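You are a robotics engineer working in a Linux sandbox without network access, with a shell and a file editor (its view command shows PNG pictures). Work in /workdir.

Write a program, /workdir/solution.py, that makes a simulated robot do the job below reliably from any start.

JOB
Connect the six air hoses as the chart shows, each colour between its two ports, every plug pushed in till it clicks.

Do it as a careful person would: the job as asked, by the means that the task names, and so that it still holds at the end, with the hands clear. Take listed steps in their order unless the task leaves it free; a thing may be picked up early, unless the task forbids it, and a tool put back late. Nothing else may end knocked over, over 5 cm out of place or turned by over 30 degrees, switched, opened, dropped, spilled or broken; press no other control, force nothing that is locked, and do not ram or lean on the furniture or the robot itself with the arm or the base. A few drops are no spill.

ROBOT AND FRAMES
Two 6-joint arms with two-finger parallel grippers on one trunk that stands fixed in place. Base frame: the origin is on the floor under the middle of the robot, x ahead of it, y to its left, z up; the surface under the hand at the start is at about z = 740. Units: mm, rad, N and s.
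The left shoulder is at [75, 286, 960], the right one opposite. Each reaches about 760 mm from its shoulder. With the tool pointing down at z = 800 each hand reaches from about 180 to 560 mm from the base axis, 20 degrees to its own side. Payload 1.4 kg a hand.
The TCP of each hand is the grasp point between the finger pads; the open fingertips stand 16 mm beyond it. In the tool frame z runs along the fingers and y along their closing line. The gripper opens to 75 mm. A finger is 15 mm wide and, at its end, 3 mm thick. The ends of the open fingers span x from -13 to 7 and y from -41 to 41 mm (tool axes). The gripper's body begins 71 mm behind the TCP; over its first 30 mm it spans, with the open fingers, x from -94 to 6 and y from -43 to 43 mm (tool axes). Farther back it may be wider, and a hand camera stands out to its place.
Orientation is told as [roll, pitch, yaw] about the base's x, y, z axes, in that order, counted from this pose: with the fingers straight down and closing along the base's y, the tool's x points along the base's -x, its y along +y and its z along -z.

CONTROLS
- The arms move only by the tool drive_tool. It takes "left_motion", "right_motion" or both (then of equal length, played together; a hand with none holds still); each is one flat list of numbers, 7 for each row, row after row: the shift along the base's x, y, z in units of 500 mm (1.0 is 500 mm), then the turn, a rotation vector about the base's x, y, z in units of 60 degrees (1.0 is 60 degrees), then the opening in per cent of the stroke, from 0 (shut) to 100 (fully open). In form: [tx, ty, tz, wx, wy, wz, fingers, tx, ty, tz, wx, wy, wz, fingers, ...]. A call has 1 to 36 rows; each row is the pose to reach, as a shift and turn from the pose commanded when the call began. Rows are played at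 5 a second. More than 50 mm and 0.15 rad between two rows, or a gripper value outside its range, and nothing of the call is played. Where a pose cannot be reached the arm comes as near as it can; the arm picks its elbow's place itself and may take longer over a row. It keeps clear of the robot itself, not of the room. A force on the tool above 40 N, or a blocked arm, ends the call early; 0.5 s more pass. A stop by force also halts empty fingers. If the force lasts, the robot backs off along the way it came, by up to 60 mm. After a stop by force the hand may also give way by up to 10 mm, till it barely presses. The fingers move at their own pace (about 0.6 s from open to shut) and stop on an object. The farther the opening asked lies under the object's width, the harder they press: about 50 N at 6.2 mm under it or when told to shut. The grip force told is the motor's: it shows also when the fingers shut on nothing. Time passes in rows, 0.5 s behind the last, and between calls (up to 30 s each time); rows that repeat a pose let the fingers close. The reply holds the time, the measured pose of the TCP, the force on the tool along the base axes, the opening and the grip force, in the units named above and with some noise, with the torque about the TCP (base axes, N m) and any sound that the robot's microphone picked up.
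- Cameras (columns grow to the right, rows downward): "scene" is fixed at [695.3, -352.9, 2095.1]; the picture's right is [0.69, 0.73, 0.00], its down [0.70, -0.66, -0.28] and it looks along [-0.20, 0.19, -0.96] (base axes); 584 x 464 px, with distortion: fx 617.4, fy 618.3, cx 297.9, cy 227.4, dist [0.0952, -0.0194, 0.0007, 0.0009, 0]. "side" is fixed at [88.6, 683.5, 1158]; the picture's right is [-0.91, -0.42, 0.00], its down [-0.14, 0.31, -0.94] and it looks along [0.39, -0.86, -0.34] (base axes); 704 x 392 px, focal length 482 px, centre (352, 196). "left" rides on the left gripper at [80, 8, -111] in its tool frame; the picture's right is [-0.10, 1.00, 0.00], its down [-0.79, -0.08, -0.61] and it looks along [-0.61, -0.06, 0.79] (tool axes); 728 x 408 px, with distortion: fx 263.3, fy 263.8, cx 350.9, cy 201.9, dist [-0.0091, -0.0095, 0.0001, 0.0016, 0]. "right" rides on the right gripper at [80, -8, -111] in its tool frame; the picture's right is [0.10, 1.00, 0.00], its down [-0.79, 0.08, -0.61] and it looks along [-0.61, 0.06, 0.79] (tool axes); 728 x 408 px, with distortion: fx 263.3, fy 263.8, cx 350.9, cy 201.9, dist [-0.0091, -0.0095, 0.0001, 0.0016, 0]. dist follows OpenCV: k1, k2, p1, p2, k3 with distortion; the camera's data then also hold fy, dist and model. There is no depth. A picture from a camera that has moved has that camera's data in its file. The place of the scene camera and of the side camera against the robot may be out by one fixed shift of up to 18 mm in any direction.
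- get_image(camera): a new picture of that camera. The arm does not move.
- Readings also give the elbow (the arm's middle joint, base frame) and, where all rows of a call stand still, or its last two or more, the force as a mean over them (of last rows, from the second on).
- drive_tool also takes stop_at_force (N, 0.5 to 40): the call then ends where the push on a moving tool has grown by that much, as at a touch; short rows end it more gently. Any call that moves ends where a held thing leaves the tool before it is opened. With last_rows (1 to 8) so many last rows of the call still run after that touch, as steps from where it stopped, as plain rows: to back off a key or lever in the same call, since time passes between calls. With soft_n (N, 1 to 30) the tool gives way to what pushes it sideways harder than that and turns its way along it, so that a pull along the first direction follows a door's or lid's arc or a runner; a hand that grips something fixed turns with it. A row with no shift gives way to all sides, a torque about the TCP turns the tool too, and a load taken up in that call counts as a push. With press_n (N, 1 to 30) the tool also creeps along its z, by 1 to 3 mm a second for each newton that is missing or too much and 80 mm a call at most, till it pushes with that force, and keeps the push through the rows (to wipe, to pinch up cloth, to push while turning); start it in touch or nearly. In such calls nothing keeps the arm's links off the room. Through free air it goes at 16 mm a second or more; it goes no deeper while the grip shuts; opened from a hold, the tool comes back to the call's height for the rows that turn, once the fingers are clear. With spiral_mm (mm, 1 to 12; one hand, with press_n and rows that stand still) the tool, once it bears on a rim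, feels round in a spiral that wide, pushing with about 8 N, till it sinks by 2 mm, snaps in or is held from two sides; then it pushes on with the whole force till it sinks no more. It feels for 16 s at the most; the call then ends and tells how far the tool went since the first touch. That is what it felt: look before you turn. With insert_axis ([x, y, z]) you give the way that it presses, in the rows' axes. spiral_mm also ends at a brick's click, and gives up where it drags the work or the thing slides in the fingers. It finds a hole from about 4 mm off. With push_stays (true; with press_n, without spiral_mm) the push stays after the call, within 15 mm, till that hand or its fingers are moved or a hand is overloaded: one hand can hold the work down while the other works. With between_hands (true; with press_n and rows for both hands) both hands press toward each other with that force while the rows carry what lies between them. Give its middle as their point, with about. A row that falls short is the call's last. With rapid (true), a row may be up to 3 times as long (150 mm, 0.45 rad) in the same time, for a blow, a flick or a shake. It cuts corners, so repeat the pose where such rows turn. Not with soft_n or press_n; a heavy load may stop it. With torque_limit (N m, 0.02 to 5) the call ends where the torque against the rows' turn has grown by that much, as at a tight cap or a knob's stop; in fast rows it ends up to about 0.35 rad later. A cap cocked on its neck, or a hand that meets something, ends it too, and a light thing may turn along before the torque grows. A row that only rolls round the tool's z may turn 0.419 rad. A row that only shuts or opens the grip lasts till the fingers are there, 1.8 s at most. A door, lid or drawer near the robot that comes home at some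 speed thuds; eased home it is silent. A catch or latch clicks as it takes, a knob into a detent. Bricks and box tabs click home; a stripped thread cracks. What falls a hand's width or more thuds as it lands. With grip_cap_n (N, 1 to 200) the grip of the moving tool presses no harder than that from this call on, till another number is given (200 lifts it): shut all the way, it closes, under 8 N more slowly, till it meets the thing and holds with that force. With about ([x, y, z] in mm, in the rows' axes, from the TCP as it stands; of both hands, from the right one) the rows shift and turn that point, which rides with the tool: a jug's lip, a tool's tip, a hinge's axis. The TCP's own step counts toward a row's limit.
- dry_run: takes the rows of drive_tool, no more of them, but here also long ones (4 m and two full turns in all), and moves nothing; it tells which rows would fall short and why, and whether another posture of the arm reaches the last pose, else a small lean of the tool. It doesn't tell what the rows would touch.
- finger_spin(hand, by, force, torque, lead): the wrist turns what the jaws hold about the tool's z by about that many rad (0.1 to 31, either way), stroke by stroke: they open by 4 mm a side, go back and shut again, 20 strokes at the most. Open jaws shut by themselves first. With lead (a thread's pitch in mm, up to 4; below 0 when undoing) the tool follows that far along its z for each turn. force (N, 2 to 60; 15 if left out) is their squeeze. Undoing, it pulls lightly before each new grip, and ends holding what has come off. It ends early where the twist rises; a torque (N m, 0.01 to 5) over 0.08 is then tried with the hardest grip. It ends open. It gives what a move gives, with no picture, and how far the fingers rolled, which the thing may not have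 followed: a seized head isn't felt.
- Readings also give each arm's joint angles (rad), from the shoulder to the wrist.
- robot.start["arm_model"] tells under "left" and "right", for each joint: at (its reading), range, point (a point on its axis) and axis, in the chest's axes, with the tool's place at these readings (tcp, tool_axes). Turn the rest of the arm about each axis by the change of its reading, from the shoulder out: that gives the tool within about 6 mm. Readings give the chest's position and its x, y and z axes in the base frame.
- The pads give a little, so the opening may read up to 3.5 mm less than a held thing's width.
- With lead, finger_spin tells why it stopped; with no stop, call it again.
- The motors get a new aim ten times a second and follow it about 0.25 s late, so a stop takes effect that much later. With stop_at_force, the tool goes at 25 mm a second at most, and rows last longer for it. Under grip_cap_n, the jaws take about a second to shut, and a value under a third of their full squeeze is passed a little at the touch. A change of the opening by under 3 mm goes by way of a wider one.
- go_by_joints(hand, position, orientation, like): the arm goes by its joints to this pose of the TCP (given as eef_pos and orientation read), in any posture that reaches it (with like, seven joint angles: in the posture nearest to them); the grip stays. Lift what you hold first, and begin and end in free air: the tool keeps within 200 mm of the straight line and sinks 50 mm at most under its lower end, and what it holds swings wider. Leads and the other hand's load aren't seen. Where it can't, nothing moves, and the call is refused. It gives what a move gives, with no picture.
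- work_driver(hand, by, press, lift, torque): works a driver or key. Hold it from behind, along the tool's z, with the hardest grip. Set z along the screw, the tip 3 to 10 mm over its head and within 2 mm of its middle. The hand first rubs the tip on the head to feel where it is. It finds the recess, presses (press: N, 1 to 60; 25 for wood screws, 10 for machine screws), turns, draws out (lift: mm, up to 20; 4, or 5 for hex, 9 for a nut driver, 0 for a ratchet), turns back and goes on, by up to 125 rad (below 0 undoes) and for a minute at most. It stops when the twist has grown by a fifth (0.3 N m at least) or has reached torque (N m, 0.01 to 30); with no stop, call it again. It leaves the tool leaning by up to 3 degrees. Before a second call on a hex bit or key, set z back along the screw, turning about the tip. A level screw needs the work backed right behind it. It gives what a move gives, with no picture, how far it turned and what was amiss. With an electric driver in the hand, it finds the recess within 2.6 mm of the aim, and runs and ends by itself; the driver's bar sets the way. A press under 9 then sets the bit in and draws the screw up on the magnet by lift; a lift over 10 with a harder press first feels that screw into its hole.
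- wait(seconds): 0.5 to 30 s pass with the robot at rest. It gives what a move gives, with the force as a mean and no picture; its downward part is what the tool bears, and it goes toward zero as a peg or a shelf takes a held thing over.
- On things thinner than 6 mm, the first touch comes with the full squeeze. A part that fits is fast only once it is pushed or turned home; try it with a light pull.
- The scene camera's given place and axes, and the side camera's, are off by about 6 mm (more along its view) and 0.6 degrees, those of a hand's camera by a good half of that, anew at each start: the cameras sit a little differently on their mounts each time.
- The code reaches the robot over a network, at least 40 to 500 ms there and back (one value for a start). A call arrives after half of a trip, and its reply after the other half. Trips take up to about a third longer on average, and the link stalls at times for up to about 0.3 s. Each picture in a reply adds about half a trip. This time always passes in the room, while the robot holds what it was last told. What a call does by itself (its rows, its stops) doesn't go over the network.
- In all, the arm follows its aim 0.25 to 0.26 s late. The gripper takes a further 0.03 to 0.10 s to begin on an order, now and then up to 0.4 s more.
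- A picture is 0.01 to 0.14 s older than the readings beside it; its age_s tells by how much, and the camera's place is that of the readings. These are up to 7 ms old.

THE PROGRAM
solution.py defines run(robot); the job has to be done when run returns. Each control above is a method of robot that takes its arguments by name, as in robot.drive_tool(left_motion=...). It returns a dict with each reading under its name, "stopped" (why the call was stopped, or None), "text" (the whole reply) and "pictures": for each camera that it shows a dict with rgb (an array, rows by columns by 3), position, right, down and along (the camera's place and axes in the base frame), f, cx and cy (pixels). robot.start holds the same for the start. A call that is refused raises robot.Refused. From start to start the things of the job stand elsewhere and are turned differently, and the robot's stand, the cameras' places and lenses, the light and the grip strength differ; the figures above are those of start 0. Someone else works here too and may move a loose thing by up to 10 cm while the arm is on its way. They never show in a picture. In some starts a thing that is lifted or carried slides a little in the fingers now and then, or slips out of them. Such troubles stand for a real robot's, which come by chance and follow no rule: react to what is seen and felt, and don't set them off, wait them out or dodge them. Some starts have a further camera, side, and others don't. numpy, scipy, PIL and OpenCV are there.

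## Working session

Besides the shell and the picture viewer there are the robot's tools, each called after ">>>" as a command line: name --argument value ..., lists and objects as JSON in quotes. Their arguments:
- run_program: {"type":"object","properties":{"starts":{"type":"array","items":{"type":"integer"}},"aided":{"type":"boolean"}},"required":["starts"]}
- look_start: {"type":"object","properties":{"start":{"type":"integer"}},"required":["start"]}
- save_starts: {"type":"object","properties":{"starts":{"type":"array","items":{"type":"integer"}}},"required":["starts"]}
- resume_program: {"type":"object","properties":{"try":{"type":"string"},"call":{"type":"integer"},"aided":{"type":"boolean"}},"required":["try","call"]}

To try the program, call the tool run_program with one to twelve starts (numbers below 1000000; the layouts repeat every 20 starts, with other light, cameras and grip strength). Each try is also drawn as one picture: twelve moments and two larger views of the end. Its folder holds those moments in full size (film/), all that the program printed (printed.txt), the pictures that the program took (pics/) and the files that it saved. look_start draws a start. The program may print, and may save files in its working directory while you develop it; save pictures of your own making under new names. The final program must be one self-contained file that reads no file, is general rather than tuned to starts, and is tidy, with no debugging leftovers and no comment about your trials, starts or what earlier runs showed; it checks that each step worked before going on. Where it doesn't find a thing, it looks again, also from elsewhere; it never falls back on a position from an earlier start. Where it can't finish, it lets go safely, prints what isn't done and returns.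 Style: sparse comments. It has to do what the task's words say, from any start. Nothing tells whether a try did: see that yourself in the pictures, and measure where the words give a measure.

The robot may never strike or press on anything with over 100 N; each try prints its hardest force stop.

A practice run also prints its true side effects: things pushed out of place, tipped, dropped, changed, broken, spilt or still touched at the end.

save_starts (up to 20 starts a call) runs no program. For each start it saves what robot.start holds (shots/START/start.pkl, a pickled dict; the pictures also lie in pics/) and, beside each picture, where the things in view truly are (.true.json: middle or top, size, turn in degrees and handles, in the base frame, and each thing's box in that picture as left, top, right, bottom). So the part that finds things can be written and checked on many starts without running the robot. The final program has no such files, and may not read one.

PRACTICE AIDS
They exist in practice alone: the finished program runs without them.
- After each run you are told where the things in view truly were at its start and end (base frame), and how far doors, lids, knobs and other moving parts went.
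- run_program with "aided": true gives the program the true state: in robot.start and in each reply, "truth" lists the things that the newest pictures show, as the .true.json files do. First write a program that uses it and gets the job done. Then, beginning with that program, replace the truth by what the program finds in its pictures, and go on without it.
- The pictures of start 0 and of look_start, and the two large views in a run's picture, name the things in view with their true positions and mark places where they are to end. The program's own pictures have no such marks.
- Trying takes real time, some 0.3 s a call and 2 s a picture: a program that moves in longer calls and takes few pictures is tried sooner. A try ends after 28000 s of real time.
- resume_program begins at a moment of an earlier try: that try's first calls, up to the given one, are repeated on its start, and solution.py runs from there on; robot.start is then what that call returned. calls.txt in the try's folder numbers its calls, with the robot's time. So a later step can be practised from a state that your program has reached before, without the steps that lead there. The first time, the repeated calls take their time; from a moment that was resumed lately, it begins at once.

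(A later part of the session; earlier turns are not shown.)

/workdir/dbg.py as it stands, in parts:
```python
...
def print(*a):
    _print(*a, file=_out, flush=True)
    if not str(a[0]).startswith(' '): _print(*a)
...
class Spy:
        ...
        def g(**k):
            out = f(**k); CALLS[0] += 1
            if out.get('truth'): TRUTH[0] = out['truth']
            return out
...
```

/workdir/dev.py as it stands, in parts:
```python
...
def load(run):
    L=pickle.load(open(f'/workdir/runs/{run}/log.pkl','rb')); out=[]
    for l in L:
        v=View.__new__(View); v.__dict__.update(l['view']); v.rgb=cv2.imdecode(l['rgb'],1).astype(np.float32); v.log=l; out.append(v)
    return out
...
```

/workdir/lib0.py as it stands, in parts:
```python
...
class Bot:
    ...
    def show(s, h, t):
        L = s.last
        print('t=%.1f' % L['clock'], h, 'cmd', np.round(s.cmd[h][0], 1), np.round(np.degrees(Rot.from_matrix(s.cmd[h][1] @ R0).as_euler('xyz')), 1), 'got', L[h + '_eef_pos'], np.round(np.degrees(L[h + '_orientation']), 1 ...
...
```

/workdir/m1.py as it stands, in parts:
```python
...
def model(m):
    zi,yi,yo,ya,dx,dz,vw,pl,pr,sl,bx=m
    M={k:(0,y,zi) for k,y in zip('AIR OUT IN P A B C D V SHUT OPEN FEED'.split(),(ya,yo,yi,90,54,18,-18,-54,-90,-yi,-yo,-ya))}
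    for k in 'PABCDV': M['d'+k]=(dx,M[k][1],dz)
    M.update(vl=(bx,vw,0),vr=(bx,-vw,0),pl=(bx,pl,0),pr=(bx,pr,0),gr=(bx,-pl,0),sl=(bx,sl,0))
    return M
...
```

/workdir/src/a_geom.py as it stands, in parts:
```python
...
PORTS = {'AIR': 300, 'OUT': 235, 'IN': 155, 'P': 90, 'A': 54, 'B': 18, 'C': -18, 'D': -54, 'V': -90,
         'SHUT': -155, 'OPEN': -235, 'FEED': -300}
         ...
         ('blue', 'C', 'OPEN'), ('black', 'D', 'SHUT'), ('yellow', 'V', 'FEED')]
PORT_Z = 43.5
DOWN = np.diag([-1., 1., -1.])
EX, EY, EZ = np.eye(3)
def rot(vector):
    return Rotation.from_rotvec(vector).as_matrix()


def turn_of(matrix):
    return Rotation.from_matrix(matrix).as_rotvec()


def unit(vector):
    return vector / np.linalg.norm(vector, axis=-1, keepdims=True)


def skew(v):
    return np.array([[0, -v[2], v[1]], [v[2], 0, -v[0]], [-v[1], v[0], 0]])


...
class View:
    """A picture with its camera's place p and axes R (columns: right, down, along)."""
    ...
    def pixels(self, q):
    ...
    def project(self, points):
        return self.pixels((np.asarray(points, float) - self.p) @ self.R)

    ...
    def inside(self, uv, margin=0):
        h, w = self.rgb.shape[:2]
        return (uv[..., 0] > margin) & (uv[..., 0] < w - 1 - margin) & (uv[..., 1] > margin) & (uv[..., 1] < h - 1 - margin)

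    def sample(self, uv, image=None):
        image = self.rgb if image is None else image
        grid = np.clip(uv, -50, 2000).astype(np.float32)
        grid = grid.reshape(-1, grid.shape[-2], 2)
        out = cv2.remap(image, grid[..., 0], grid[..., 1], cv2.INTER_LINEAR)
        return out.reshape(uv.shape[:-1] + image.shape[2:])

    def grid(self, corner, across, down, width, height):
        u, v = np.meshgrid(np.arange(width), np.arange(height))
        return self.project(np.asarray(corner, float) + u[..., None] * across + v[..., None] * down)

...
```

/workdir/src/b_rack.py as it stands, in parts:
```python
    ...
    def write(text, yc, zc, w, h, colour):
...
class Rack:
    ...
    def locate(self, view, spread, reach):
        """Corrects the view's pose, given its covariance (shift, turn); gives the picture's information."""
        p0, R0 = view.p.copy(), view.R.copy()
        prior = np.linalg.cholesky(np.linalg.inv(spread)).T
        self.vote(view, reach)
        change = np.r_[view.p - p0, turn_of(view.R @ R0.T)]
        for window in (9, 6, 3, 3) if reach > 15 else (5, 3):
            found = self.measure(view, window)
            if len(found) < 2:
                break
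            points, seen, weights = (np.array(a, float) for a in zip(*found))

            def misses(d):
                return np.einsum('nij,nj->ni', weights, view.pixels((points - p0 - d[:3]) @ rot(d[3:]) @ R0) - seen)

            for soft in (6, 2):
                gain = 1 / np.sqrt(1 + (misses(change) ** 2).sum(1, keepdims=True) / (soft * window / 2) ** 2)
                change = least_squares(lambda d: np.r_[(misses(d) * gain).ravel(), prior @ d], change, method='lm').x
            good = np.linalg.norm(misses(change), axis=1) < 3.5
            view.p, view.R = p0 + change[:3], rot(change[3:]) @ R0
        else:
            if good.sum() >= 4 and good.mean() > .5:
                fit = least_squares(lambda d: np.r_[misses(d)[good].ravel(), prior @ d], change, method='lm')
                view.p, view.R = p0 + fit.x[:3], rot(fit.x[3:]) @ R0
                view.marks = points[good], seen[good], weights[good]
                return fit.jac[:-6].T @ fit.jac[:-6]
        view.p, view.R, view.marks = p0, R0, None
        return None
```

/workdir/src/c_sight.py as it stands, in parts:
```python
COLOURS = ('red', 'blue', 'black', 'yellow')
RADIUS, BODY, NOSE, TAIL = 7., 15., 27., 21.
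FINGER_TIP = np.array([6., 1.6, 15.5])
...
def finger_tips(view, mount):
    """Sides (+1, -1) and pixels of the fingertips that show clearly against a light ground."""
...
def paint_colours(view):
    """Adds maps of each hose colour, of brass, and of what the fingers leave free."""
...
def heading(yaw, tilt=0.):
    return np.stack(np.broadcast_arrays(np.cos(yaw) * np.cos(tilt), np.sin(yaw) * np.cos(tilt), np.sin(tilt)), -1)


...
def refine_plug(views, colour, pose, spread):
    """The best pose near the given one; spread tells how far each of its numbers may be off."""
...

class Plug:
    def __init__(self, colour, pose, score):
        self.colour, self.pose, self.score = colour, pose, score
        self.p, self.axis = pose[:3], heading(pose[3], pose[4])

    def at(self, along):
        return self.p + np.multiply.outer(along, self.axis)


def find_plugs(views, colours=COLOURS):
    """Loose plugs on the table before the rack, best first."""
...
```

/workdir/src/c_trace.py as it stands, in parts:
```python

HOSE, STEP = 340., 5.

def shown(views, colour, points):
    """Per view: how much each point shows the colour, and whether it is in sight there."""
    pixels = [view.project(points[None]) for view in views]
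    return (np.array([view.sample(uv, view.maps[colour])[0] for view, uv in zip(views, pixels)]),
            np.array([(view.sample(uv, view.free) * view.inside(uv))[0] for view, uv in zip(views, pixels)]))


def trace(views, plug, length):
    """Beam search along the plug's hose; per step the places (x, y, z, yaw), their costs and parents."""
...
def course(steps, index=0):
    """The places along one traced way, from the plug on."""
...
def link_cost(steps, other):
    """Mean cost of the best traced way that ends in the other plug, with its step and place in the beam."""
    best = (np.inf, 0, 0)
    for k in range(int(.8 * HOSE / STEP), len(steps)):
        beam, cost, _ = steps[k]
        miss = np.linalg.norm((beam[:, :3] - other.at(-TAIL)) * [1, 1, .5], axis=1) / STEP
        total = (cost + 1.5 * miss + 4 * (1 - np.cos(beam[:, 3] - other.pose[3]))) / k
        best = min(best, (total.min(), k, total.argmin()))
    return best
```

View /workdir/v/a.png

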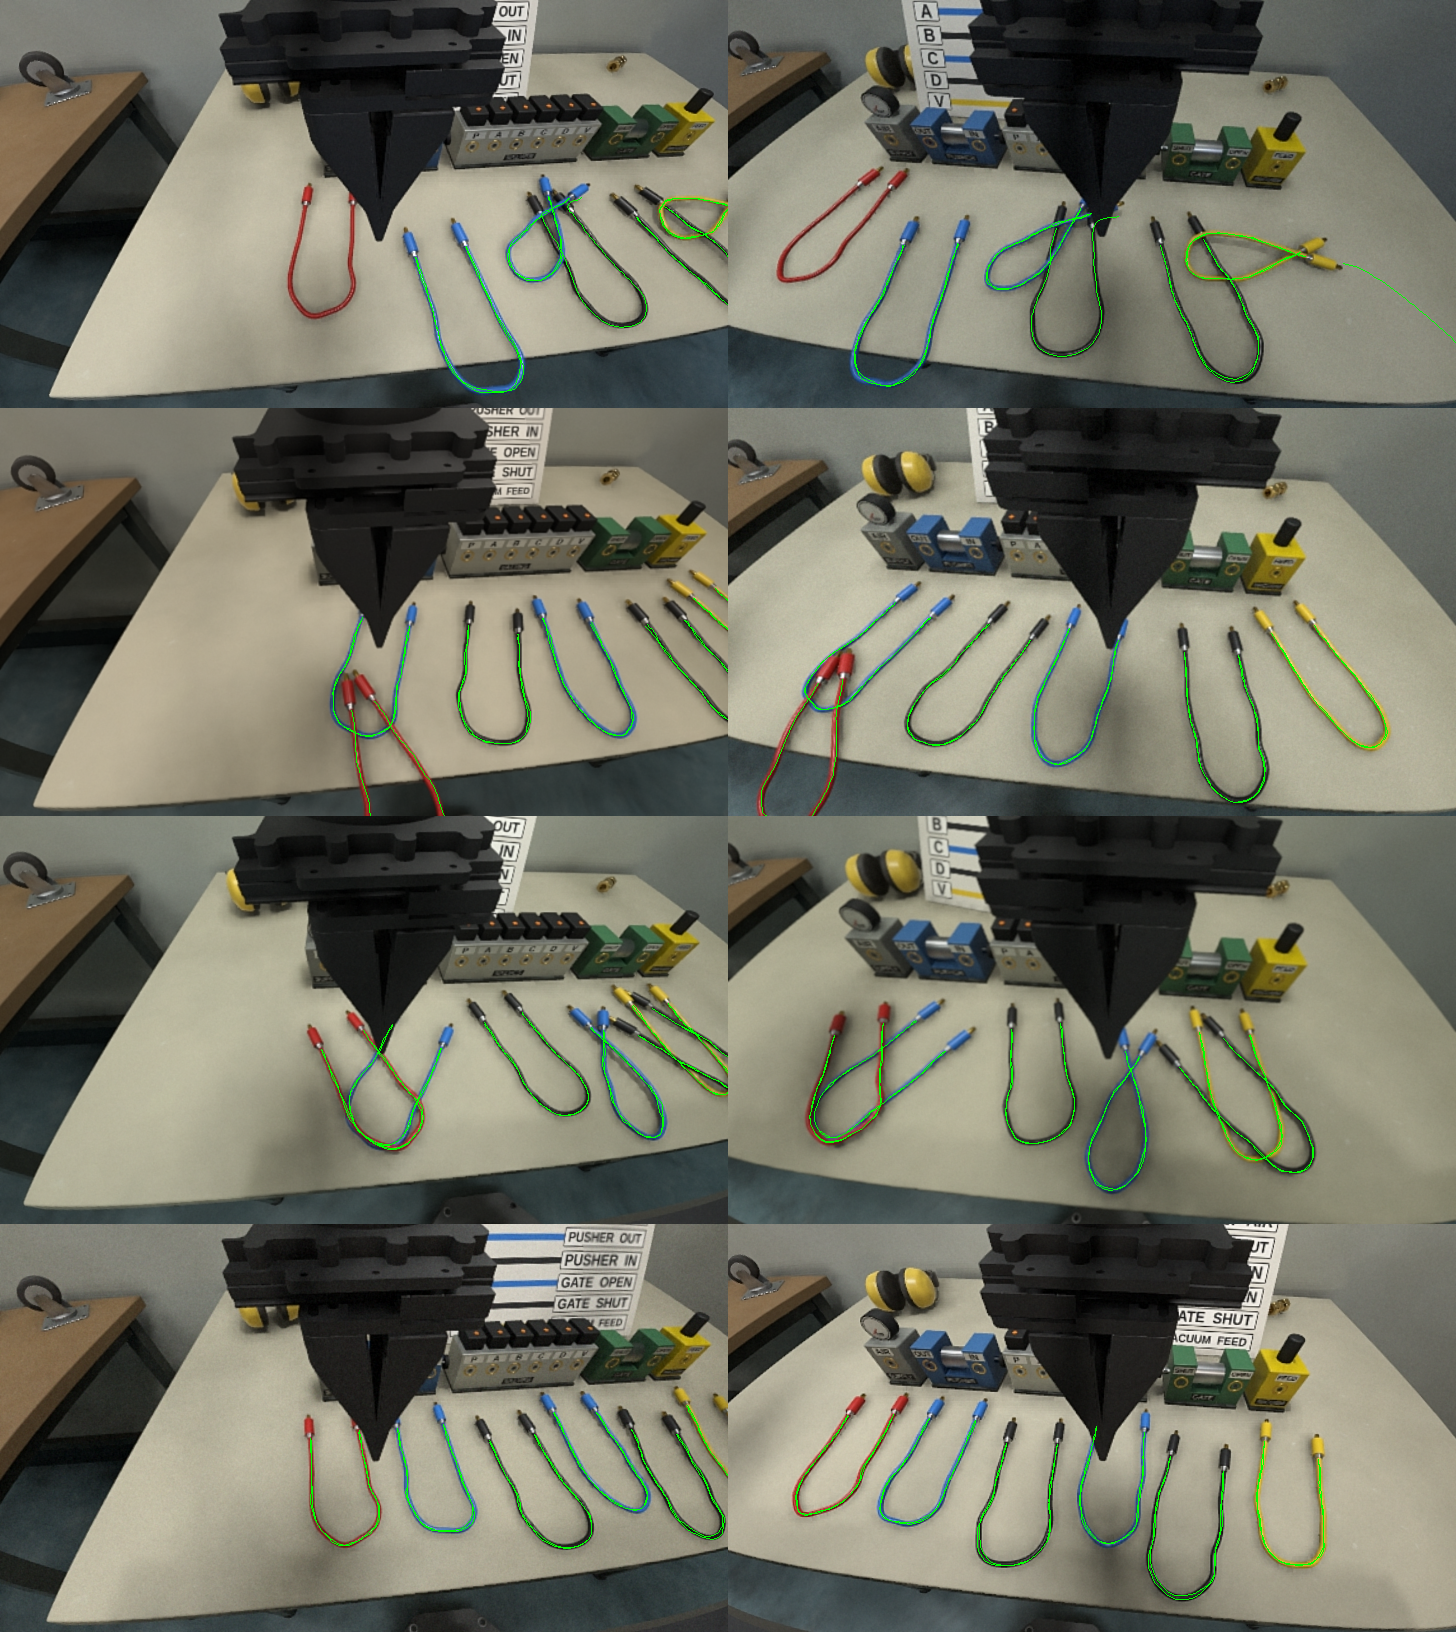

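```bash
cd /workdir && sed -i 's/HOSE, STEP = 340., 5./HOSE, STEP = 350., 5./; s/int(.8 \* HOSE \/ STEP)/int(.9 * HOSE \/ STEP)/' src/c_trace.py && sed -i 's/^PORT_Z = 43.5/PORT_Z, HOLE_Z = 43.5, 45./' src/a_geom.py && cat > src/d_hand.py <<'E'


RACK_GUESS = np.array([525., 0, 740])
STROKE = 75.
STIFFNESS = np.array([240, 240, 240, 26, 15, 15]) * 1e3
SLACK = np.array([.8, .8, 1.3, .002, .004, .002])


def attitude(pitch, yaw=0., roll=0.):
    """Tool axes with the fingers leaning forward by pitch; degrees."""
    return rot(np.radians(yaw) * EZ) @ rot(np.radians(roll) * EX) @ rot(-np.radians(pitch) * EY) @ DOWN


class Arm:
    """The chain of one arm's joints, in the base frame."""

    def __init__(self, model, chest):
        self.turning = [any(axis) for axis in model['axis']]
        self.axes, self.pivots, self.rest, self.limits = (np.array(model[k], float)[self.turning]
                                                          for k in ('axis', 'point', 'at', 'range'))
        self.tcp, self.tool_axes, self.chest = np.array(model['tcp']), np.array(model['tool_axes']).T, np.array(chest)

    def chain(self, angles):
        """The tool's place and axes, and its shift and turn for a turn of each joint."""
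        R, t, axes, pivots = np.eye(3), self.chest, [], []
        for axis, pivot, step in zip(self.axes, self.pivots, rot(self.axes * (angles - self.rest)[:, None])):
            axes.append(R @ axis)
            pivots.append(R @ pivot + t)
            R = R @ step
            t = pivots[-1] - R @ pivot
        p = R @ self.tcp + t
        return p, R @ self.tool_axes, np.c_[np.cross(axes, p - pivots), axes].T

    def solve(self, angles, shift, turn):
        """Joint angles that shift and turn the tool so from the given ones, and by how much they miss."""
        p, R, J = self.chain(angles)
        goal, weight = (p + shift, turn @ R), np.r_[1, 1, 1, 200, 200, 200]
        for _ in range(40):
            miss = np.r_[goal[0] - p, turn_of(goal[1] @ R.T)] * weight
            if np.linalg.norm(miss) < .1:
                break
            A = J * weight[:, None]
            step = np.linalg.solve(A.T @ A + 200 * np.eye(6), A.T @ miss)
            angles = np.clip(angles + step * min(1, .3 / abs(step).max()), *(self.limits + [.05, -.05]).T)
            p, R, J = self.chain(angles)
        return angles, np.linalg.norm(miss)


class Hand:
    """One arm with its camera. A Kalman filter learns from each picture how far its readings are off."""

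    def __init__(self, robot, side, rack):
        self.robot, self.side, self.rack = robot, side, rack
        self.sign = 1 if side == 'left' else -1
        self.reply = robot.start
        self.arm = Arm(robot.start['arm_model'][side], robot.start['chest position'])
        self.aim = self.read()
        self.opening = STROKE
        self.snapped = False
        view = View(robot.start['pictures'][side])
        self.told_mount = self.aim[1].T @ (view.p - self.aim[0])
        self.mount_axes = self.aim[1].T @ view.R
        self.mount = self.told_mount.copy()
        # rack origin, joint offsets, sag, camera seat (shift, turn) and the slack of the present pose
        self.error = np.zeros(24)
        self.spread = np.diag(np.r_[40, 120, 3, [.025] * 6, [.02] * 3, [3.] * 3, [.006] * 3, SLACK] ** 2)
        self.seen_from = self.aim[0]
        self.lost = True

    def read(self):
        return (np.array(self.reply[self.side + '_eef_pos'], float),
                Rotation.from_euler('xyz', self.reply[self.side + '_orientation']).as_matrix() @ DOWN)

    @property
    def angles(self):
        return np.array(self.reply[self.side + '_joint angles'], float)[self.arm.turning]

    @property
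    def width(self):
        return self.reply[self.side + '_gripper_width']

    @property
    def force(self):
        return np.array(self.reply[self.side + '_contact_force'], float)

    def slopes(self, angles):
        """How the camera's shift and turn depend on the error terms."""
        _, R, J = self.arm.chain(angles)
        J[:3] -= skew(R @ self.told_mount) @ J[3:]
        return np.c_[np.eye(6)[:, :3], J, (J * -J[2] / 300)[:, 1:4], np.kron(np.eye(2), R), np.eye(6)]

    def true_pose(self, p, R, angles):
        d = self.slopes(angles) @ self.error
        axes = rot(d[3:]) @ R
        return p + R @ self.told_mount - RACK_GUESS + d[:3] - axes @ self.mount, axes

    def pose(self):
        """Where the tool truly is, as well as that is known."""
        return self.true_pose(*self.read(), self.angles)

    def reading_for(self, p, R):
        """The reading at which the tool would truly have this pose, and by how much the arm falls short."""
        (aim_p, aim_R), angles, short = self.read(), self.angles, 0.
        for last in (False, True):
            true_p, true_R = self.true_pose(aim_p, aim_R, angles)
            aim_p, aim_R = aim_p + p - true_p, R @ true_R.T @ aim_R
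            if not last:
                angles, short = self.arm.solve(angles, p - true_p, R @ true_R.T)
        return (aim_p, aim_R), short

    def reaches(self, p, R, spare=8.):
        outward = unit((p + RACK_GUESS - self.arm.pivots[1] - self.arm.chest) * [1, 1, 0])
        return self.reading_for(p + spare * outward, R)[1] < 1

    def loosen(self, share):
        keep = np.r_[np.ones(18), np.full(6, np.sqrt(1 - share))]
        self.error *= keep
        self.spread = self.spread * np.outer(keep, keep) + np.diag(np.r_[np.zeros(18), share * SLACK ** 2])

    def look(self):
        """A picture, placed in the rack frame, with the tool's pose as tcp and axes."""
        view = View(self.robot.get_image(camera=self.side)['pictures'][self.side])
        here = self.read()[0]
        self.loosen(min(1, .15 + np.linalg.norm(here - self.seen_from) / 100))
        self.seen_from = here
        J = self.slopes(self.angles)
        d, doubt = J @ self.error, J @ self.spread @ J.T
        p0, R0 = view.p, view.R = view.p - RACK_GUESS + d[:3], rot(d[3:]) @ view.R
        rough = np.sqrt(doubt[3:, 3:].trace()) > .012
        known = self.rack.locate(view, doubt, 190 if self.lost else 25 if rough else 4)
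        if known is None and not self.lost and not rough:
            known = self.rack.locate(view, doubt, 25)
        if known is not None:
            gain = self.spread @ J.T @ np.linalg.inv(doubt)
            self.error += gain @ np.r_[view.p - p0, turn_of(view.R @ R0.T)]
            self.spread -= gain @ (doubt - np.linalg.inv(np.linalg.inv(doubt) + known)) @ gain.T
            self.lost = False
        view.placed = known is not None
        view.axes = view.R @ self.mount_axes.T
        view.tcp = view.p - view.axes @ self.mount
        view.width = self.width
        return paint_colours(view)

    def drive(self, aims, opening=None, step=40., hold=0, **options):
        """Plays rows through the aims, which are poses in the readings' terms; False if it was stopped."""
        if opening is not None:
            self.opening = opening
        path, (p0, R0) = [], self.aim
        for p, R in aims:
            turn = turn_of(R @ R0.T)
            count = max(1, int(np.ceil(max(np.linalg.norm(p - p0) / step, np.linalg.norm(turn) / .13))))
            path += [(p0 + (p - p0) * k / count, rot(turn * k / count) @ R0) for k in range(1, count + 1)]
            p0, R0 = p, R
        path += path[-1:] * hold
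        for first in range(0, len(path), 36):
            rows = [np.r_[(p - self.aim[0]) / 500, turn_of(R @ self.aim[1].T) * 3 / np.pi, self.opening / STROKE * 100]
                    for p, R in path[first:first + 36]]
            self.reply = self.robot.drive_tool(**{self.side + '_motion': np.ravel(rows).tolist()}, **options)
            self.aim = path[first + len(rows) - 1]
            self.snapped |= any(line.startswith('heard') and ('snap' in line or 'click' in line)
                                for line in self.reply['text'].splitlines())
            if self.reply['stopped']:
                self.aim = self.read()
                return False
        return True

    def lag(self):
        p, R = self.read()
        return np.r_[self.aim[0] - p, turn_of(self.aim[1] @ R.T)]

    def go(self, *poses, **options):
        return self.drive([self.reading_for(p, R)[0] for p, R in poses], **options)

    def fly(self, *poses, **options):
        """Goes through free air, where a large lag can only mean that the aim was lost track of."""
        for _ in range(3):
            arrived = self.go(*poses, **options)
            if arrived and np.linalg.norm(self.lag() * [1, 1, 1, 200, 200, 200]) < 10:
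                return True
            self.aim, poses = self.read(), poses[-1:]
        return False

    def steered(self, p, R):
        """The aim that brings the tool to a near pose if it goes on trailing as it does now."""
        true_p, true_R = self.pose()
        return self.aim[0] + p - true_p, R @ true_R.T @ self.aim[1]

    def steer(self, p, R, step=6., **options):
        return self.drive([self.steered(p, R)], step=step, **options)

    def shift(self, by, **options):
        return self.drive([(self.aim[0] + by, self.aim[1])], **options)

    def grip(self, opening):
        return self.drive([self.aim], opening=opening, hold=1)

    def loaded(self, aim, force, at):
        """The aim that keeps the soft arm at the given one while a point of the tool pushes with force."""
        _, R, J = self.arm.chain(self.angles)
        give = J @ (J.T @ np.r_[force, np.cross(R @ at, force)] / STIFFNESS)
        return aim[0] + give[:3], rot(give[3:]) @ aim[1]

    def gauge_fingers(self, views):
        """Finds the camera's seat on the hand from where the fingertips show."""
        tips = [(view, side, uv) for view in views for side, uv in finger_tips(view, self.mount)]
        if len(tips) < 3 or np.ptp([side * view.width / 2 for view, side, _ in tips]) < 50:
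            return False

        def misses(mount):
            return np.ravel([view.pixels(((FINGER_TIP + [0, view.width / 2, 0]) * [1, side, 1] - mount) @ self.mount_axes) - uv
                             for view, side, uv in tips])

        fit = least_squares(lambda m: np.r_[misses(m), (m - self.told_mount) / 15], self.mount, loss='soft_l1', f_scale=.4)
        if np.sort(abs(misses(fit.x)))[max(5, len(tips) * 3 // 2 - 1)] > 1.:
            return False
        self.mount = fit.x
        return True
E
python - <<'E'
s=open('/workdir/src/b_rack.py').read()
s=s.replace("if good.sum() >= 4 and good.mean() > .5:","if good.sum() >= (15 if reach > 60 else 10 if reach > 15 else 5) and good.mean() > .5:")
open('/workdir/src/b_rack.py','w').write(s)
E
cat > src/e_plan.py <<'E'


PITCH = 24.
CORNER = np.array([6., 0, 15.5])
BLADE_Z, BLADE_FRONT, BLADE_THICK = [-56, -48, -15, 16], [-94, -58, -32, -9], [25, 23, 8.5, 3]


def blade_points(inner, outer):
    """Points in the tool frame that fill what the fingers sweep between two half openings."""
    points = []
    for z in (14.5, 10, 5, 0, -6, -12, -18, -25, -32, -39):
        for x in np.arange(6, np.interp(z, BLADE_Z, BLADE_FRONT) - 1, -5):
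            points += [(x, side * y, z) for side in (1, -1)
                       for y in np.arange(outer + np.interp(z, BLADE_Z, BLADE_THICK) - .5, inner, -2.5)]
    return np.array(points)


def hull_points(opening):
    """Points on the outside of the fingers, the gripper's body and its camera (tool frame)."""
    z = np.linspace(16, -56, 19)
    half = opening / 2 + np.interp(z, BLADE_Z, BLADE_THICK)
    points = [np.c_[np.interp(z, BLADE_Z, BLADE_FRONT), side * half * share, z] for side in (1, -1) for share in (1, .5)]
    points += [np.c_[np.full(19, 7), side * half, z] for side in (1, -1)]
    points.append([(x, y, -71) for x in np.linspace(-94, 6, 6) for y in np.linspace(-45, 45, 7)])
    points.append([(x, y, -88) for x in (60, 82, 104) for y in (-30, 0, 30)])
    return np.vstack(points)


def intrusion(points, filled):
    """How deep the points come into the table, the rack or the plugs in its ports."""
    x, y, z = points.T
    top = np.where(abs(y) < 115, 99, np.where(abs(abs(y) - 300) < 28, 117, 0))
    depth = [-z - 1, np.minimum.reduce([x + 8, 332 - abs(y), 8 - z]), np.minimum.reduce([x + 3, 328 - abs(y), 77 - z]),
             np.minimum(x - 2, top - z)]
    depth += [np.minimum(x + 42, RADIUS + 1.5 - np.hypot(y - PORTS[port], z - HOLE_Z)) for port in filled]
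    return max(0., np.max(depth))


class Scene:
    """Pictures of one moment, and the loose plugs in them with their hoses."""

    def __init__(self, views, colours=COLOURS):
        self.views, self.traces = views, {}
        self.plugs = [plug for plug in find_plugs(views, colours) if self.traced(plug)[12][1][0] < 9]

    def traced(self, plug):
        if plug not in self.traces:
            self.traces[plug] = trace(self.views, plug, 1.1 * HOSE)
        return self.traces[plug]

    def way(self, plug, length=150.):
        return course(self.traced(plug)[:int(length / STEP) + 15])[:int(length / STEP)]

    def mate(self, plug):
        """The other plug of this one's hose and how doubtful that is; it is sought at the hose's end too."""
        steps = self.traced(plug)
        links = [(link_cost(steps, other)[0] + max(0, .55 - other.score), other) for other in self.plugs
                 if other is not plug and other.colour == plug.colour]
        best = min(links, key=lambda link: link[0], default=(np.inf, None))
        if best[0] > .4:
            end = course(steps[:int(HOSE / STEP) + 1])[-1]
            guess = np.r_[end[:3] + TAIL * heading(end[3]), end[3], 0]
            guess[2] = max(guess[2], RADIUS)
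            other = Plug(plug.colour, *refine_plug(self.views, plug.colour, guess, np.array([9, 9, 4, .3, .12])))
            doubt = link_cost(steps, other)[0] + max(0, .55 - other.score)
            if other.score > .2 and doubt < best[0] - .1:
                best = doubt, other
        return best

    def clutter(self, points, plug):
        """For each point, how surely a hose or plug other than this one's near part is there."""
        own = np.vstack([plug.at(np.array([NOSE, BODY])), self.way(plug)[:, :3]])
        seen, least = np.zeros((len(COLOURS), len(points))), np.ones((len(COLOURS), len(points)))
        for view in self.views:
            scale = view.K[0, 0] / ((plug.p - view.p) @ view.R[:, 2])
            mask, line = np.zeros(view.free.shape, np.uint8), np.round(np.clip(view.project(own), -1e4, 1e4)).astype(np.int32)
            cv2.polylines(mask, [line], False, 1, int(abs(scale) * 7 + 2))
            cv2.polylines(mask, [line[1:3]], False, 1, int(abs(scale) * 15 + 2))
            uv = view.project(points[None])
            sight = (view.sample(uv, view.free) * view.inside(uv))[0]
            clear = sight * (1 - view.sample(uv, mask.astype(np.float32))[0])
            drop = (view.p[2] / np.maximum(view.p[2] - points[:, 2], 1))
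            before_table = view.p[0] + (points[:, 0] - view.p[0]) * drop < -9
            for k, colour in enumerate(COLOURS):
                value = view.sample(uv, view.maps[colour])[0]
                valid = clear if colour == plug.colour or colour == 'black' else sight
                least[k] = np.minimum(least[k], np.maximum(value, 1 - valid))
                seen[k] = np.maximum(seen[k], value * valid * (before_table | (colour == 'red')))
        return np.clip(np.minimum(seen, least).max(0) * 2 - .6, 0, 1)


class Grasp:
    """The tool's pose on a plug: pitch and roll to its axis, and where along it the fingertips come."""

    def __init__(self, plug, along=-9., pitch=PITCH, roll=0., opening=22., aside=0.):
        self.plug, self.along, self.pitch, self.roll, self.opening, self.aside = plug, along, pitch, roll, opening, aside
        frame = rot(plug.pose[3] * EZ) @ rot(-plug.pose[4] * EY)
        self.R = frame @ attitude(pitch, 0, roll)
        under = frame @ rot(np.radians(roll) * EX) @ [0, aside, -6.2]
        self.p = plug.at(along) + under - self.R @ CORNER
        lowest = self.p[2] + (self.R @ CORNER)[2] - abs(self.R[2, 1]) * (opening / 2 + 1.5)
        self.p = self.p - self.R[:, 2] * max(0, .3 - lowest)

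    def on(self, plug):
        return Grasp(plug, self.along, self.pitch, self.roll, self.opening, self.aside)


def best_grasp(scene, plug, filled):
    """The grasp whose fingers meet the least on their way, and its cost."""
    grasps = [Grasp(plug, along, pitch, roll, opening, aside) for along in (-9., -12.5) for pitch in (PITCH, 30.)
              for roll in (0., -14., 14.) for opening, aside in ((24., 0.), (18., 0.), (21., 3.), (21., -3.))]
    blades = {opening: blade_points(1, opening / 2) for opening in (24., 18., 21.)}
    points = [grasp.p + blades[grasp.opening] @ grasp.R.T for grasp in grasps]
    cells, index = np.unique(np.round(np.vstack(points) / 1.5), axis=0, return_inverse=True)
    met = np.split(scene.clutter(cells * 1.5, plug)[index.ravel()], np.cumsum([len(p) for p in points]))
    for grasp, hits, places in zip(grasps, met, points):
        grasp.met = (hits * np.where(places[:, 2] < plug.p[2] + 9, 1, .4)).sum()
        grasp.hit = intrusion(grasp.p + hull_points(grasp.opening) @ grasp.R.T, filled)
        grasp.cost = (grasp.met + 4 * grasp.hit + .3 * (grasp.along != -9) + .6 * (grasp.pitch != PITCH)
                      + 1.2 * (grasp.roll != 0) + .4 * (grasp.opening != 24) + .4 * (grasp.aside != 0))
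    return sorted(grasps, key=lambda grasp: grasp.cost)
E
python - <<'E'
s=open('/workdir/src/c_sight.py').read()
old=s[s.index("class Plug:"):s.index("    def at(self, along):")]
new='''class Plug:
    def __init__(self, colour, pose, score):
        pose = np.array(pose, float)
        pose[4] += .045
        if pose[2] < RADIUS + 1 and abs(pose[4]) < .1:
            pose[2], pose[4] = RADIUS, 0
        self.colour, self.pose, self.score = colour, pose, score
        self.p, self.axis = pose[:3], heading(pose[3], pose[4])

'''
s=s.replace(old,new)
open('/workdir/src/c_sight.py','w').write(s)
s=open('/workdir/src/a_geom.py').read()
old=s[s.index("        grid = np.clip(uv, -50"):s.index("    def grid(self")]
new='''        flat = np.clip(uv, -50, 2000).astype(np.float32).reshape(-1, 2)
        grid = np.pad(flat, ((0, -len(flat) % 256), (0, 0))).reshape(-1, 256, 2)
        out = cv2.remap(image, grid, None, cv2.INTER_LINEAR)
        return out.reshape((-1,) + image.shape[2:])[:len(flat)].reshape(uv.shape[:-1] + image.shape[2:])

'''
s=s.replace(old,new)
open('/workdir/src/a_geom.py','w').write(s)
E
sed -i 's/view.project(points\[None\])/view.project(points)/; s/view.maps\[colour\])\[0\]/view.maps[colour])/; s/(view.sample(uv, view.free) \* view.inside(uv))\[0\]/view.sample(uv, view.free) * view.inside(uv)/; s/mask.astype(np.float32))\[0\]/mask.astype(np.float32))/' src/c_trace.py src/e_plan.py
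cat > m14.py <<'E'
from dev import *
for run in ('003_start1','003_start7','003_start14','003_start4'):
    V=load(run); vs=[paint_colours(V[i]) for i in (1,2,13,14)]
    t=time.time(); S=Scene(vs); print('scene',time.time()-t)
    for p in sorted(S.plugs,key=lambda p:-p.p[1]):
        t=time.time(); d,m=S.mate(p); g=best_grasp(S,p,[])[0]
        print(p.colour,p.pose,'%.2f'%p.score,'t12 %.1f'%S.traced(p)[12][1][0],'mate %.2f'%d,m and m.p.round(), m and m not in S.plugs and m.score,'| cost %.1f met %.1f hit %.1f'%(g.cost,g.met,g.hit),g.along,g.pitch,g.roll,g.opening,g.aside,'%.1fs'%(time.time()-t))
E
python m14.py
```

```text
scene 5.551616907119751
red [-52.49 280.48   7.     0.05   0.  ] 0.75 t12 2.1 mate 0.49 [-47. 350.   7.] 0.29553693395921554 | cost 0.0 met 0.0 hit 0.0 -9.0 24.0 0.0 24.0 0.0 0.1s
blue [-142.73  208.37    8.28    0.15   -0.02] 0.78 t12 1.3 mate 0.13 [-133.  139.    8.] False | cost 0.0 met 0.0 hit 0.0 -9.0 24.0 0.0 24.0 0.0 0.1s
blue [-133.12  139.21    8.12    0.14   -0.  ] 0.75 t12 1.0 mate 0.14 [-143.  208.    8.] False | cost 0.0 met 0.0 hit 0.0 -9.0 24.0 0.0 24.0 0.0 0.1s
black [-96.32  12.42   7.    -0.02   0.  ] 0.58 t12 4.9 mate 0.54 [-110. -124.    7.] False | cost 20.0 met 17.1 hit 0.2 -9.0 24.0 -14.0 21.0 3.0 0.1s
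blue [-60.23 -21.06   7.    -0.28   0.  ] 0.58 t12 1.1 mate 0.12 [-86. -52.  20.] False | cost 2.4 met 1.6 hit 0.0 -9.0 24.0 0.0 21.0 3.0 0.1s
blue [-85.8  -51.96  19.9   -1.09   0.05] 0.65 t12 1.7 mate 0.12 [-60. -21.   7.] False | cost 7.8 met 7.0 hit 0.0 -9.0 24.0 0.0 21.0 -3.0 0.1s
black [-109.55 -124.25    7.      0.21    0.  ] 0.74 t12 1.1 mate 0.14 [ -96. -179.    7.] False | cost 0.0 met 0.0 hit 0.0 -9.0 24.0 0.0 24.0 0.0 0.1s
black [ -95.72 -179.23    7.      0.31    0.  ] 0.66 t12 1.8 mate 0.13 [-110. -124.    7.] False | cost 6.3 met 4.3 hit 0.2 -9.0 24.0 -14.0 24.0 0.0 0.1s
black [-132.4  -189.43    8.88    0.4     0.09] 0.41 t12 1.7 mate 0.14 [-110. -124.    7.] False | cost 3.9 met 2.6 hit 0.0 -12.5 30.0 0.0 18.0 0.0 0.1s
yellow [-126.44 -299.5     9.5     1.14    0.05] 0.41 t12 5.0 mate 2.07 [-135. -332.   10.] False | cost 16.8 met 15.2 hit 0.0 -9.0 24.0 14.0 18.0 0.0 0.1s
yellow [-112.83 -329.05    8.76   -1.06    0.05] 0.73 t12 1.0 mate 0.20 [-135. -332.   10.] False | cost 5.2 met 2.6 hit 0.1 -9.0 24.0 -14.0 21.0 3.0 0.1s
yellow [-134.74 -332.49    9.53   -1.74   -0.11] 0.80 t12 1.8 mate 0.20 [-113. -329.    9.] False | cost 5.2 met 3.2 hit 0.0 -9.0 24.0 14.0 21.0 -3.0 0.1s
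scene 4.1461663246154785
red [-191.91  283.63    8.58    0.16   -0.07] 0.72 t12 1.5 mate 1.61 [-186.  264.    9.] False | cost 11.3 met 8.4 hit 0.0 -12.5 30.0 -14.0 21.0 3.0 0.1s
red [-185.86  264.27    9.02    0.52   -0.05] 0.77 t12 1.1 mate 1.61 [-192.  284.    9.] False | cost 22.7 met 21.4 hit 0.0 -12.5 30.0 0.0 18.0 0.0 0.1s
blue [-60.27 255.64   7.    -0.26   0.  ] 0.67 t12 1.7 mate 0.20 [-82. 190.   7.] False | cost 0.0 met 0.0 hit 0.0 -9.0 24.0 0.0 24.0 0.0 0.1s
blue [-82.11 189.52   7.    -0.29   0.  ] 0.66 t12 1.3 mate 0.19 [-60. 256.   7.] False | cost 0.0 met 0.0 hit 0.0 -9.0 24.0 0.0 24.0 0.0 0.1s
black [-86.62 102.72   7.    -0.36   0.  ] 0.72 t12 1.0 mate 0.10 [-107.   37.    7.] False | cost 0.0 met 0.0 hit 0.0 -9.0 24.0 0.0 24.0 0.0 0.1s
black [-107.05   37.      7.     -0.38    0.  ] 0.72 t12 0.8 mate 0.10 [-87. 103.   7.] False | cost 0.0 met 0.0 hit 0.0 -9.0 24.0 0.0 24.0 0.0 0.1s
blue [-83.07  -7.99   7.    -0.17   0.  ] 0.66 t12 0.7 mate 0.09 [-95. -77.   7.] False | cost 0.0 met 0.0 hit 0.0 -9.0 24.0 0.0 24.0 0.0 0.1s
blue [-94.56 -76.87   7.    -0.16   0.  ] 0.64 t12 0.7 mate 0.09 [-83.  -8.   7.] False | cost 0.0 met 0.0 hit 0.0 -9.0 24.0 0.0 24.0 0.0 0.1s
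black [-105.11 -161.28    7.     -0.02    0.  ] 0.77 t12 1.3 mate 0.13 [-104. -232.    7.] False | cost 0.1 met 0.1 hit 0.0 -9.0 24.0 0.0 24.0 0.0 0.1s
black [-103.9  -231.52    7.     -0.03    0.  ] 0.77 t12 1.2 mate 0.13 [-105. -161.    7.] False | cost 0.0 met 0.0 hit 0.0 -9.0 24.0 0.0 24.0 0.0 0.1s
yellow [ -64.29 -281.05    7.      0.21    0.  ] 0.68 t12 3.3 mate 0.24 [ -45. -348.    7.] False | cost 0.3 met 0.0 hit 0.0 -12.5 24.0 0.0 24.0 0.0 0.1s
yellow [ -45.   -348.16    7.      0.21    0.  ] 0.72 t12 3.4 mate 0.23 [ -64. -281.    7.] False | cost 0.3 met 0.0 hit 0.0 -12.5 24.0 0.0 24.0 0.0 0.1s
scene 4.514864921569824
red [-106.3   316.35    7.      0.45    0.  ] 0.68 t12 1.9 mate 0.14 [-82. 261.   8.] False | cost 1.7 met 0.7 hit 0.0 -9.0 30.0 0.0 18.0 0.0 0.1s
red [-81.92 260.51   8.11   0.54  -0.08] 0.67 t12 0.8 mate 0.14 [-106.  316.    7.] False | cost 0.0 met 0.0 hit 0.0 -9.0 24.0 0.0 24.0 0.0 0.1s
blue [-71.21 199.41   7.    -0.45   0.  ] 0.65 t12 4.0 mate 0.41 [-116.  135.    7.] False | cost 0.0 met 0.0 hit 0.0 -9.0 24.0 0.0 24.0 0.0 0.1s
blue [-115.76  135.29    7.     -0.54    0.  ] 0.67 t12 1.0 mate 0.41 [-71. 199.   7.] False | cost 0.0 met 0.0 hit 0.0 -9.0 24.0 0.0 24.0 0.0 0.1s
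black [-72.4   75.11   7.     0.25   0.  ] 0.65 t12 1.0 mate 0.11 [-57.  10.   7.] False | cost 0.1 met 0.1 hit 0.0 -9.0 24.0 0.0 24.0 0.0 0.1s
black [-57.05   9.92   7.     0.26   0.  ] 0.62 t12 0.9 mate 0.10 [-72.  75.   7.] False | cost 0.0 met 0.0 hit 0.0 -9.0 24.0 0.0 24.0 0.0 0.1s
blue [-93.85 -84.48   7.     0.21   0.  ] 0.67 t12 1.1 mate 0.10 [-101. -117.    9.] False | cost 0.0 met 0.0 hit 0.0 -9.0 24.0 0.0 24.0 0.0 0.1s
blue [-101.18 -117.45    8.86   -0.5     0.1 ] 0.64 t12 1.1 mate 0.10 [-94. -84.   7.] False | cost 5.5 met 5.5 hit 0.0 -9.0 24.0 0.0 24.0 0.0 0.1s
black [-114.95 -145.93    7.      0.61    0.  ] 0.61 t12 1.5 mate 0.16 [ -65. -212.    7.] False | cost 0.6 met 0.6 hit 0.0 -9.0 24.0 0.0 24.0 0.0 0.1s
yellow [ -54.9  -188.69    7.      0.06    0.  ] 0.67 t12 3.0 mate 0.33 [ -54. -260.    7.] False | cost 12.5 met 9.6 hit 0.2 -9.0 24.0 -14.0 21.0 3.0 0.1s
black [ -65.09 -211.69    7.      0.53    0.  ] 0.57 t12 2.0 mate 0.15 [-115. -146.    7.] False | cost 0.1 met 0.1 hit 0.0 -9.0 24.0 0.0 24.0 0.0 0.1s
yellow [ -54.23 -260.41    7.     -0.04    0.  ] 0.75 t12 4.7 mate 0.32 [ -55. -189.    7.] False | cost 0.0 met 0.0 hit 0.0 -9.0 24.0 0.0 24.0 0.0 0.1s
scene 4.237360239028931
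red [-63.25 344.49   7.     0.18   0.  ] 0.79 t12 1.2 mate 0.13 [-54. 275.   7.] False | cost 0.0 met 0.0 hit 0.0 -9.0 24.0 0.0 24.0 0.0 0.1s
red [-54.34 275.44   7.     0.2    0.  ] 0.79 t12 1.3 mate 0.13 [-63. 344.   7.] False | cost 0.0 met 0.0 hit 0.0 -9.0 24.0 0.0 24.0 0.0 0.1s
blue [-55.96 215.58   7.     0.07   0.  ] 0.68 t12 1.0 mate 0.09 [-54. 146.   7.] False | cost 0.0 met 0.0 hit 0.0 -9.0 24.0 0.0 24.0 0.0 0.1s
blue [-54.01 145.58   7.     0.05   0.  ] 0.64 t12 0.9 mate 0.10 [-56. 216.   7.] False | cost 0.0 met 0.0 hit 0.0 -9.0 24.0 0.0 24.0 0.0 0.1s
black [-89.12  87.16   7.     0.08   0.  ] 0.77 t12 1.0 mate 0.11 [-84.  17.   7.] False | cost 0.2 met 0.2 hit 0.0 -9.0 24.0 0.0 24.0 0.0 0.1s
black [-83.79  17.33   7.     0.08   0.  ] 0.79 t12 0.8 mate 0.10 [-89.  87.   7.] False | cost 0.0 met 0.0 hit 0.0 -9.0 24.0 0.0 24.0 0.0 0.1s
blue [-47.15 -36.32   7.    -0.07   0.  ] 0.62 t12 0.8 mate 0.09 [ -52. -106.    7.] False | cost 0.0 met 0.0 hit 0.0 -9.0 24.0 0.0 24.0 0.0 0.1s
blue [ -51.66 -106.13    7.     -0.07    0.  ] 0.64 t12 0.8 mate 0.09 [-47. -36.   7.] False | cost 0.0 met 0.0 hit 0.0 -9.0 24.0 0.0 24.0 0.0 0.1s
black [ -89.53 -144.84    7.     -0.27    0.  ] 0.77 t12 0.8 mate 0.11 [-107. -212.    7.] False | cost 0.0 met 0.0 hit 0.0 -9.0 24.0 0.0 24.0 0.0 0.1s
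black [-107.08 -212.42    7.     -0.3     0.  ] 0.83 t12 0.8 mate 0.11 [ -90. -145.    7.] False | cost 0.0 met 0.0 hit 0.0 -9.0 24.0 0.0 24.0 0.0 0.1s
yellow [ -52.73 -282.31    7.     -0.38    0.  ] 0.83 t12 1.1 mate 0.12 [ -76. -348.    7.] False | cost 0.3 met 0.0 hit 0.0 -12.5 24.0 0.0 24.0 0.0 0.1s
yellow [ -75.83 -347.77    7.     -0.36    0.  ] 0.82 t12 1.0 mate 0.12 [ -53. -282.    7.] False | cost 0.0 met 0.0 hit 0.0 -9.0 24.0 0.0 24.0 0.0 0.1s
```

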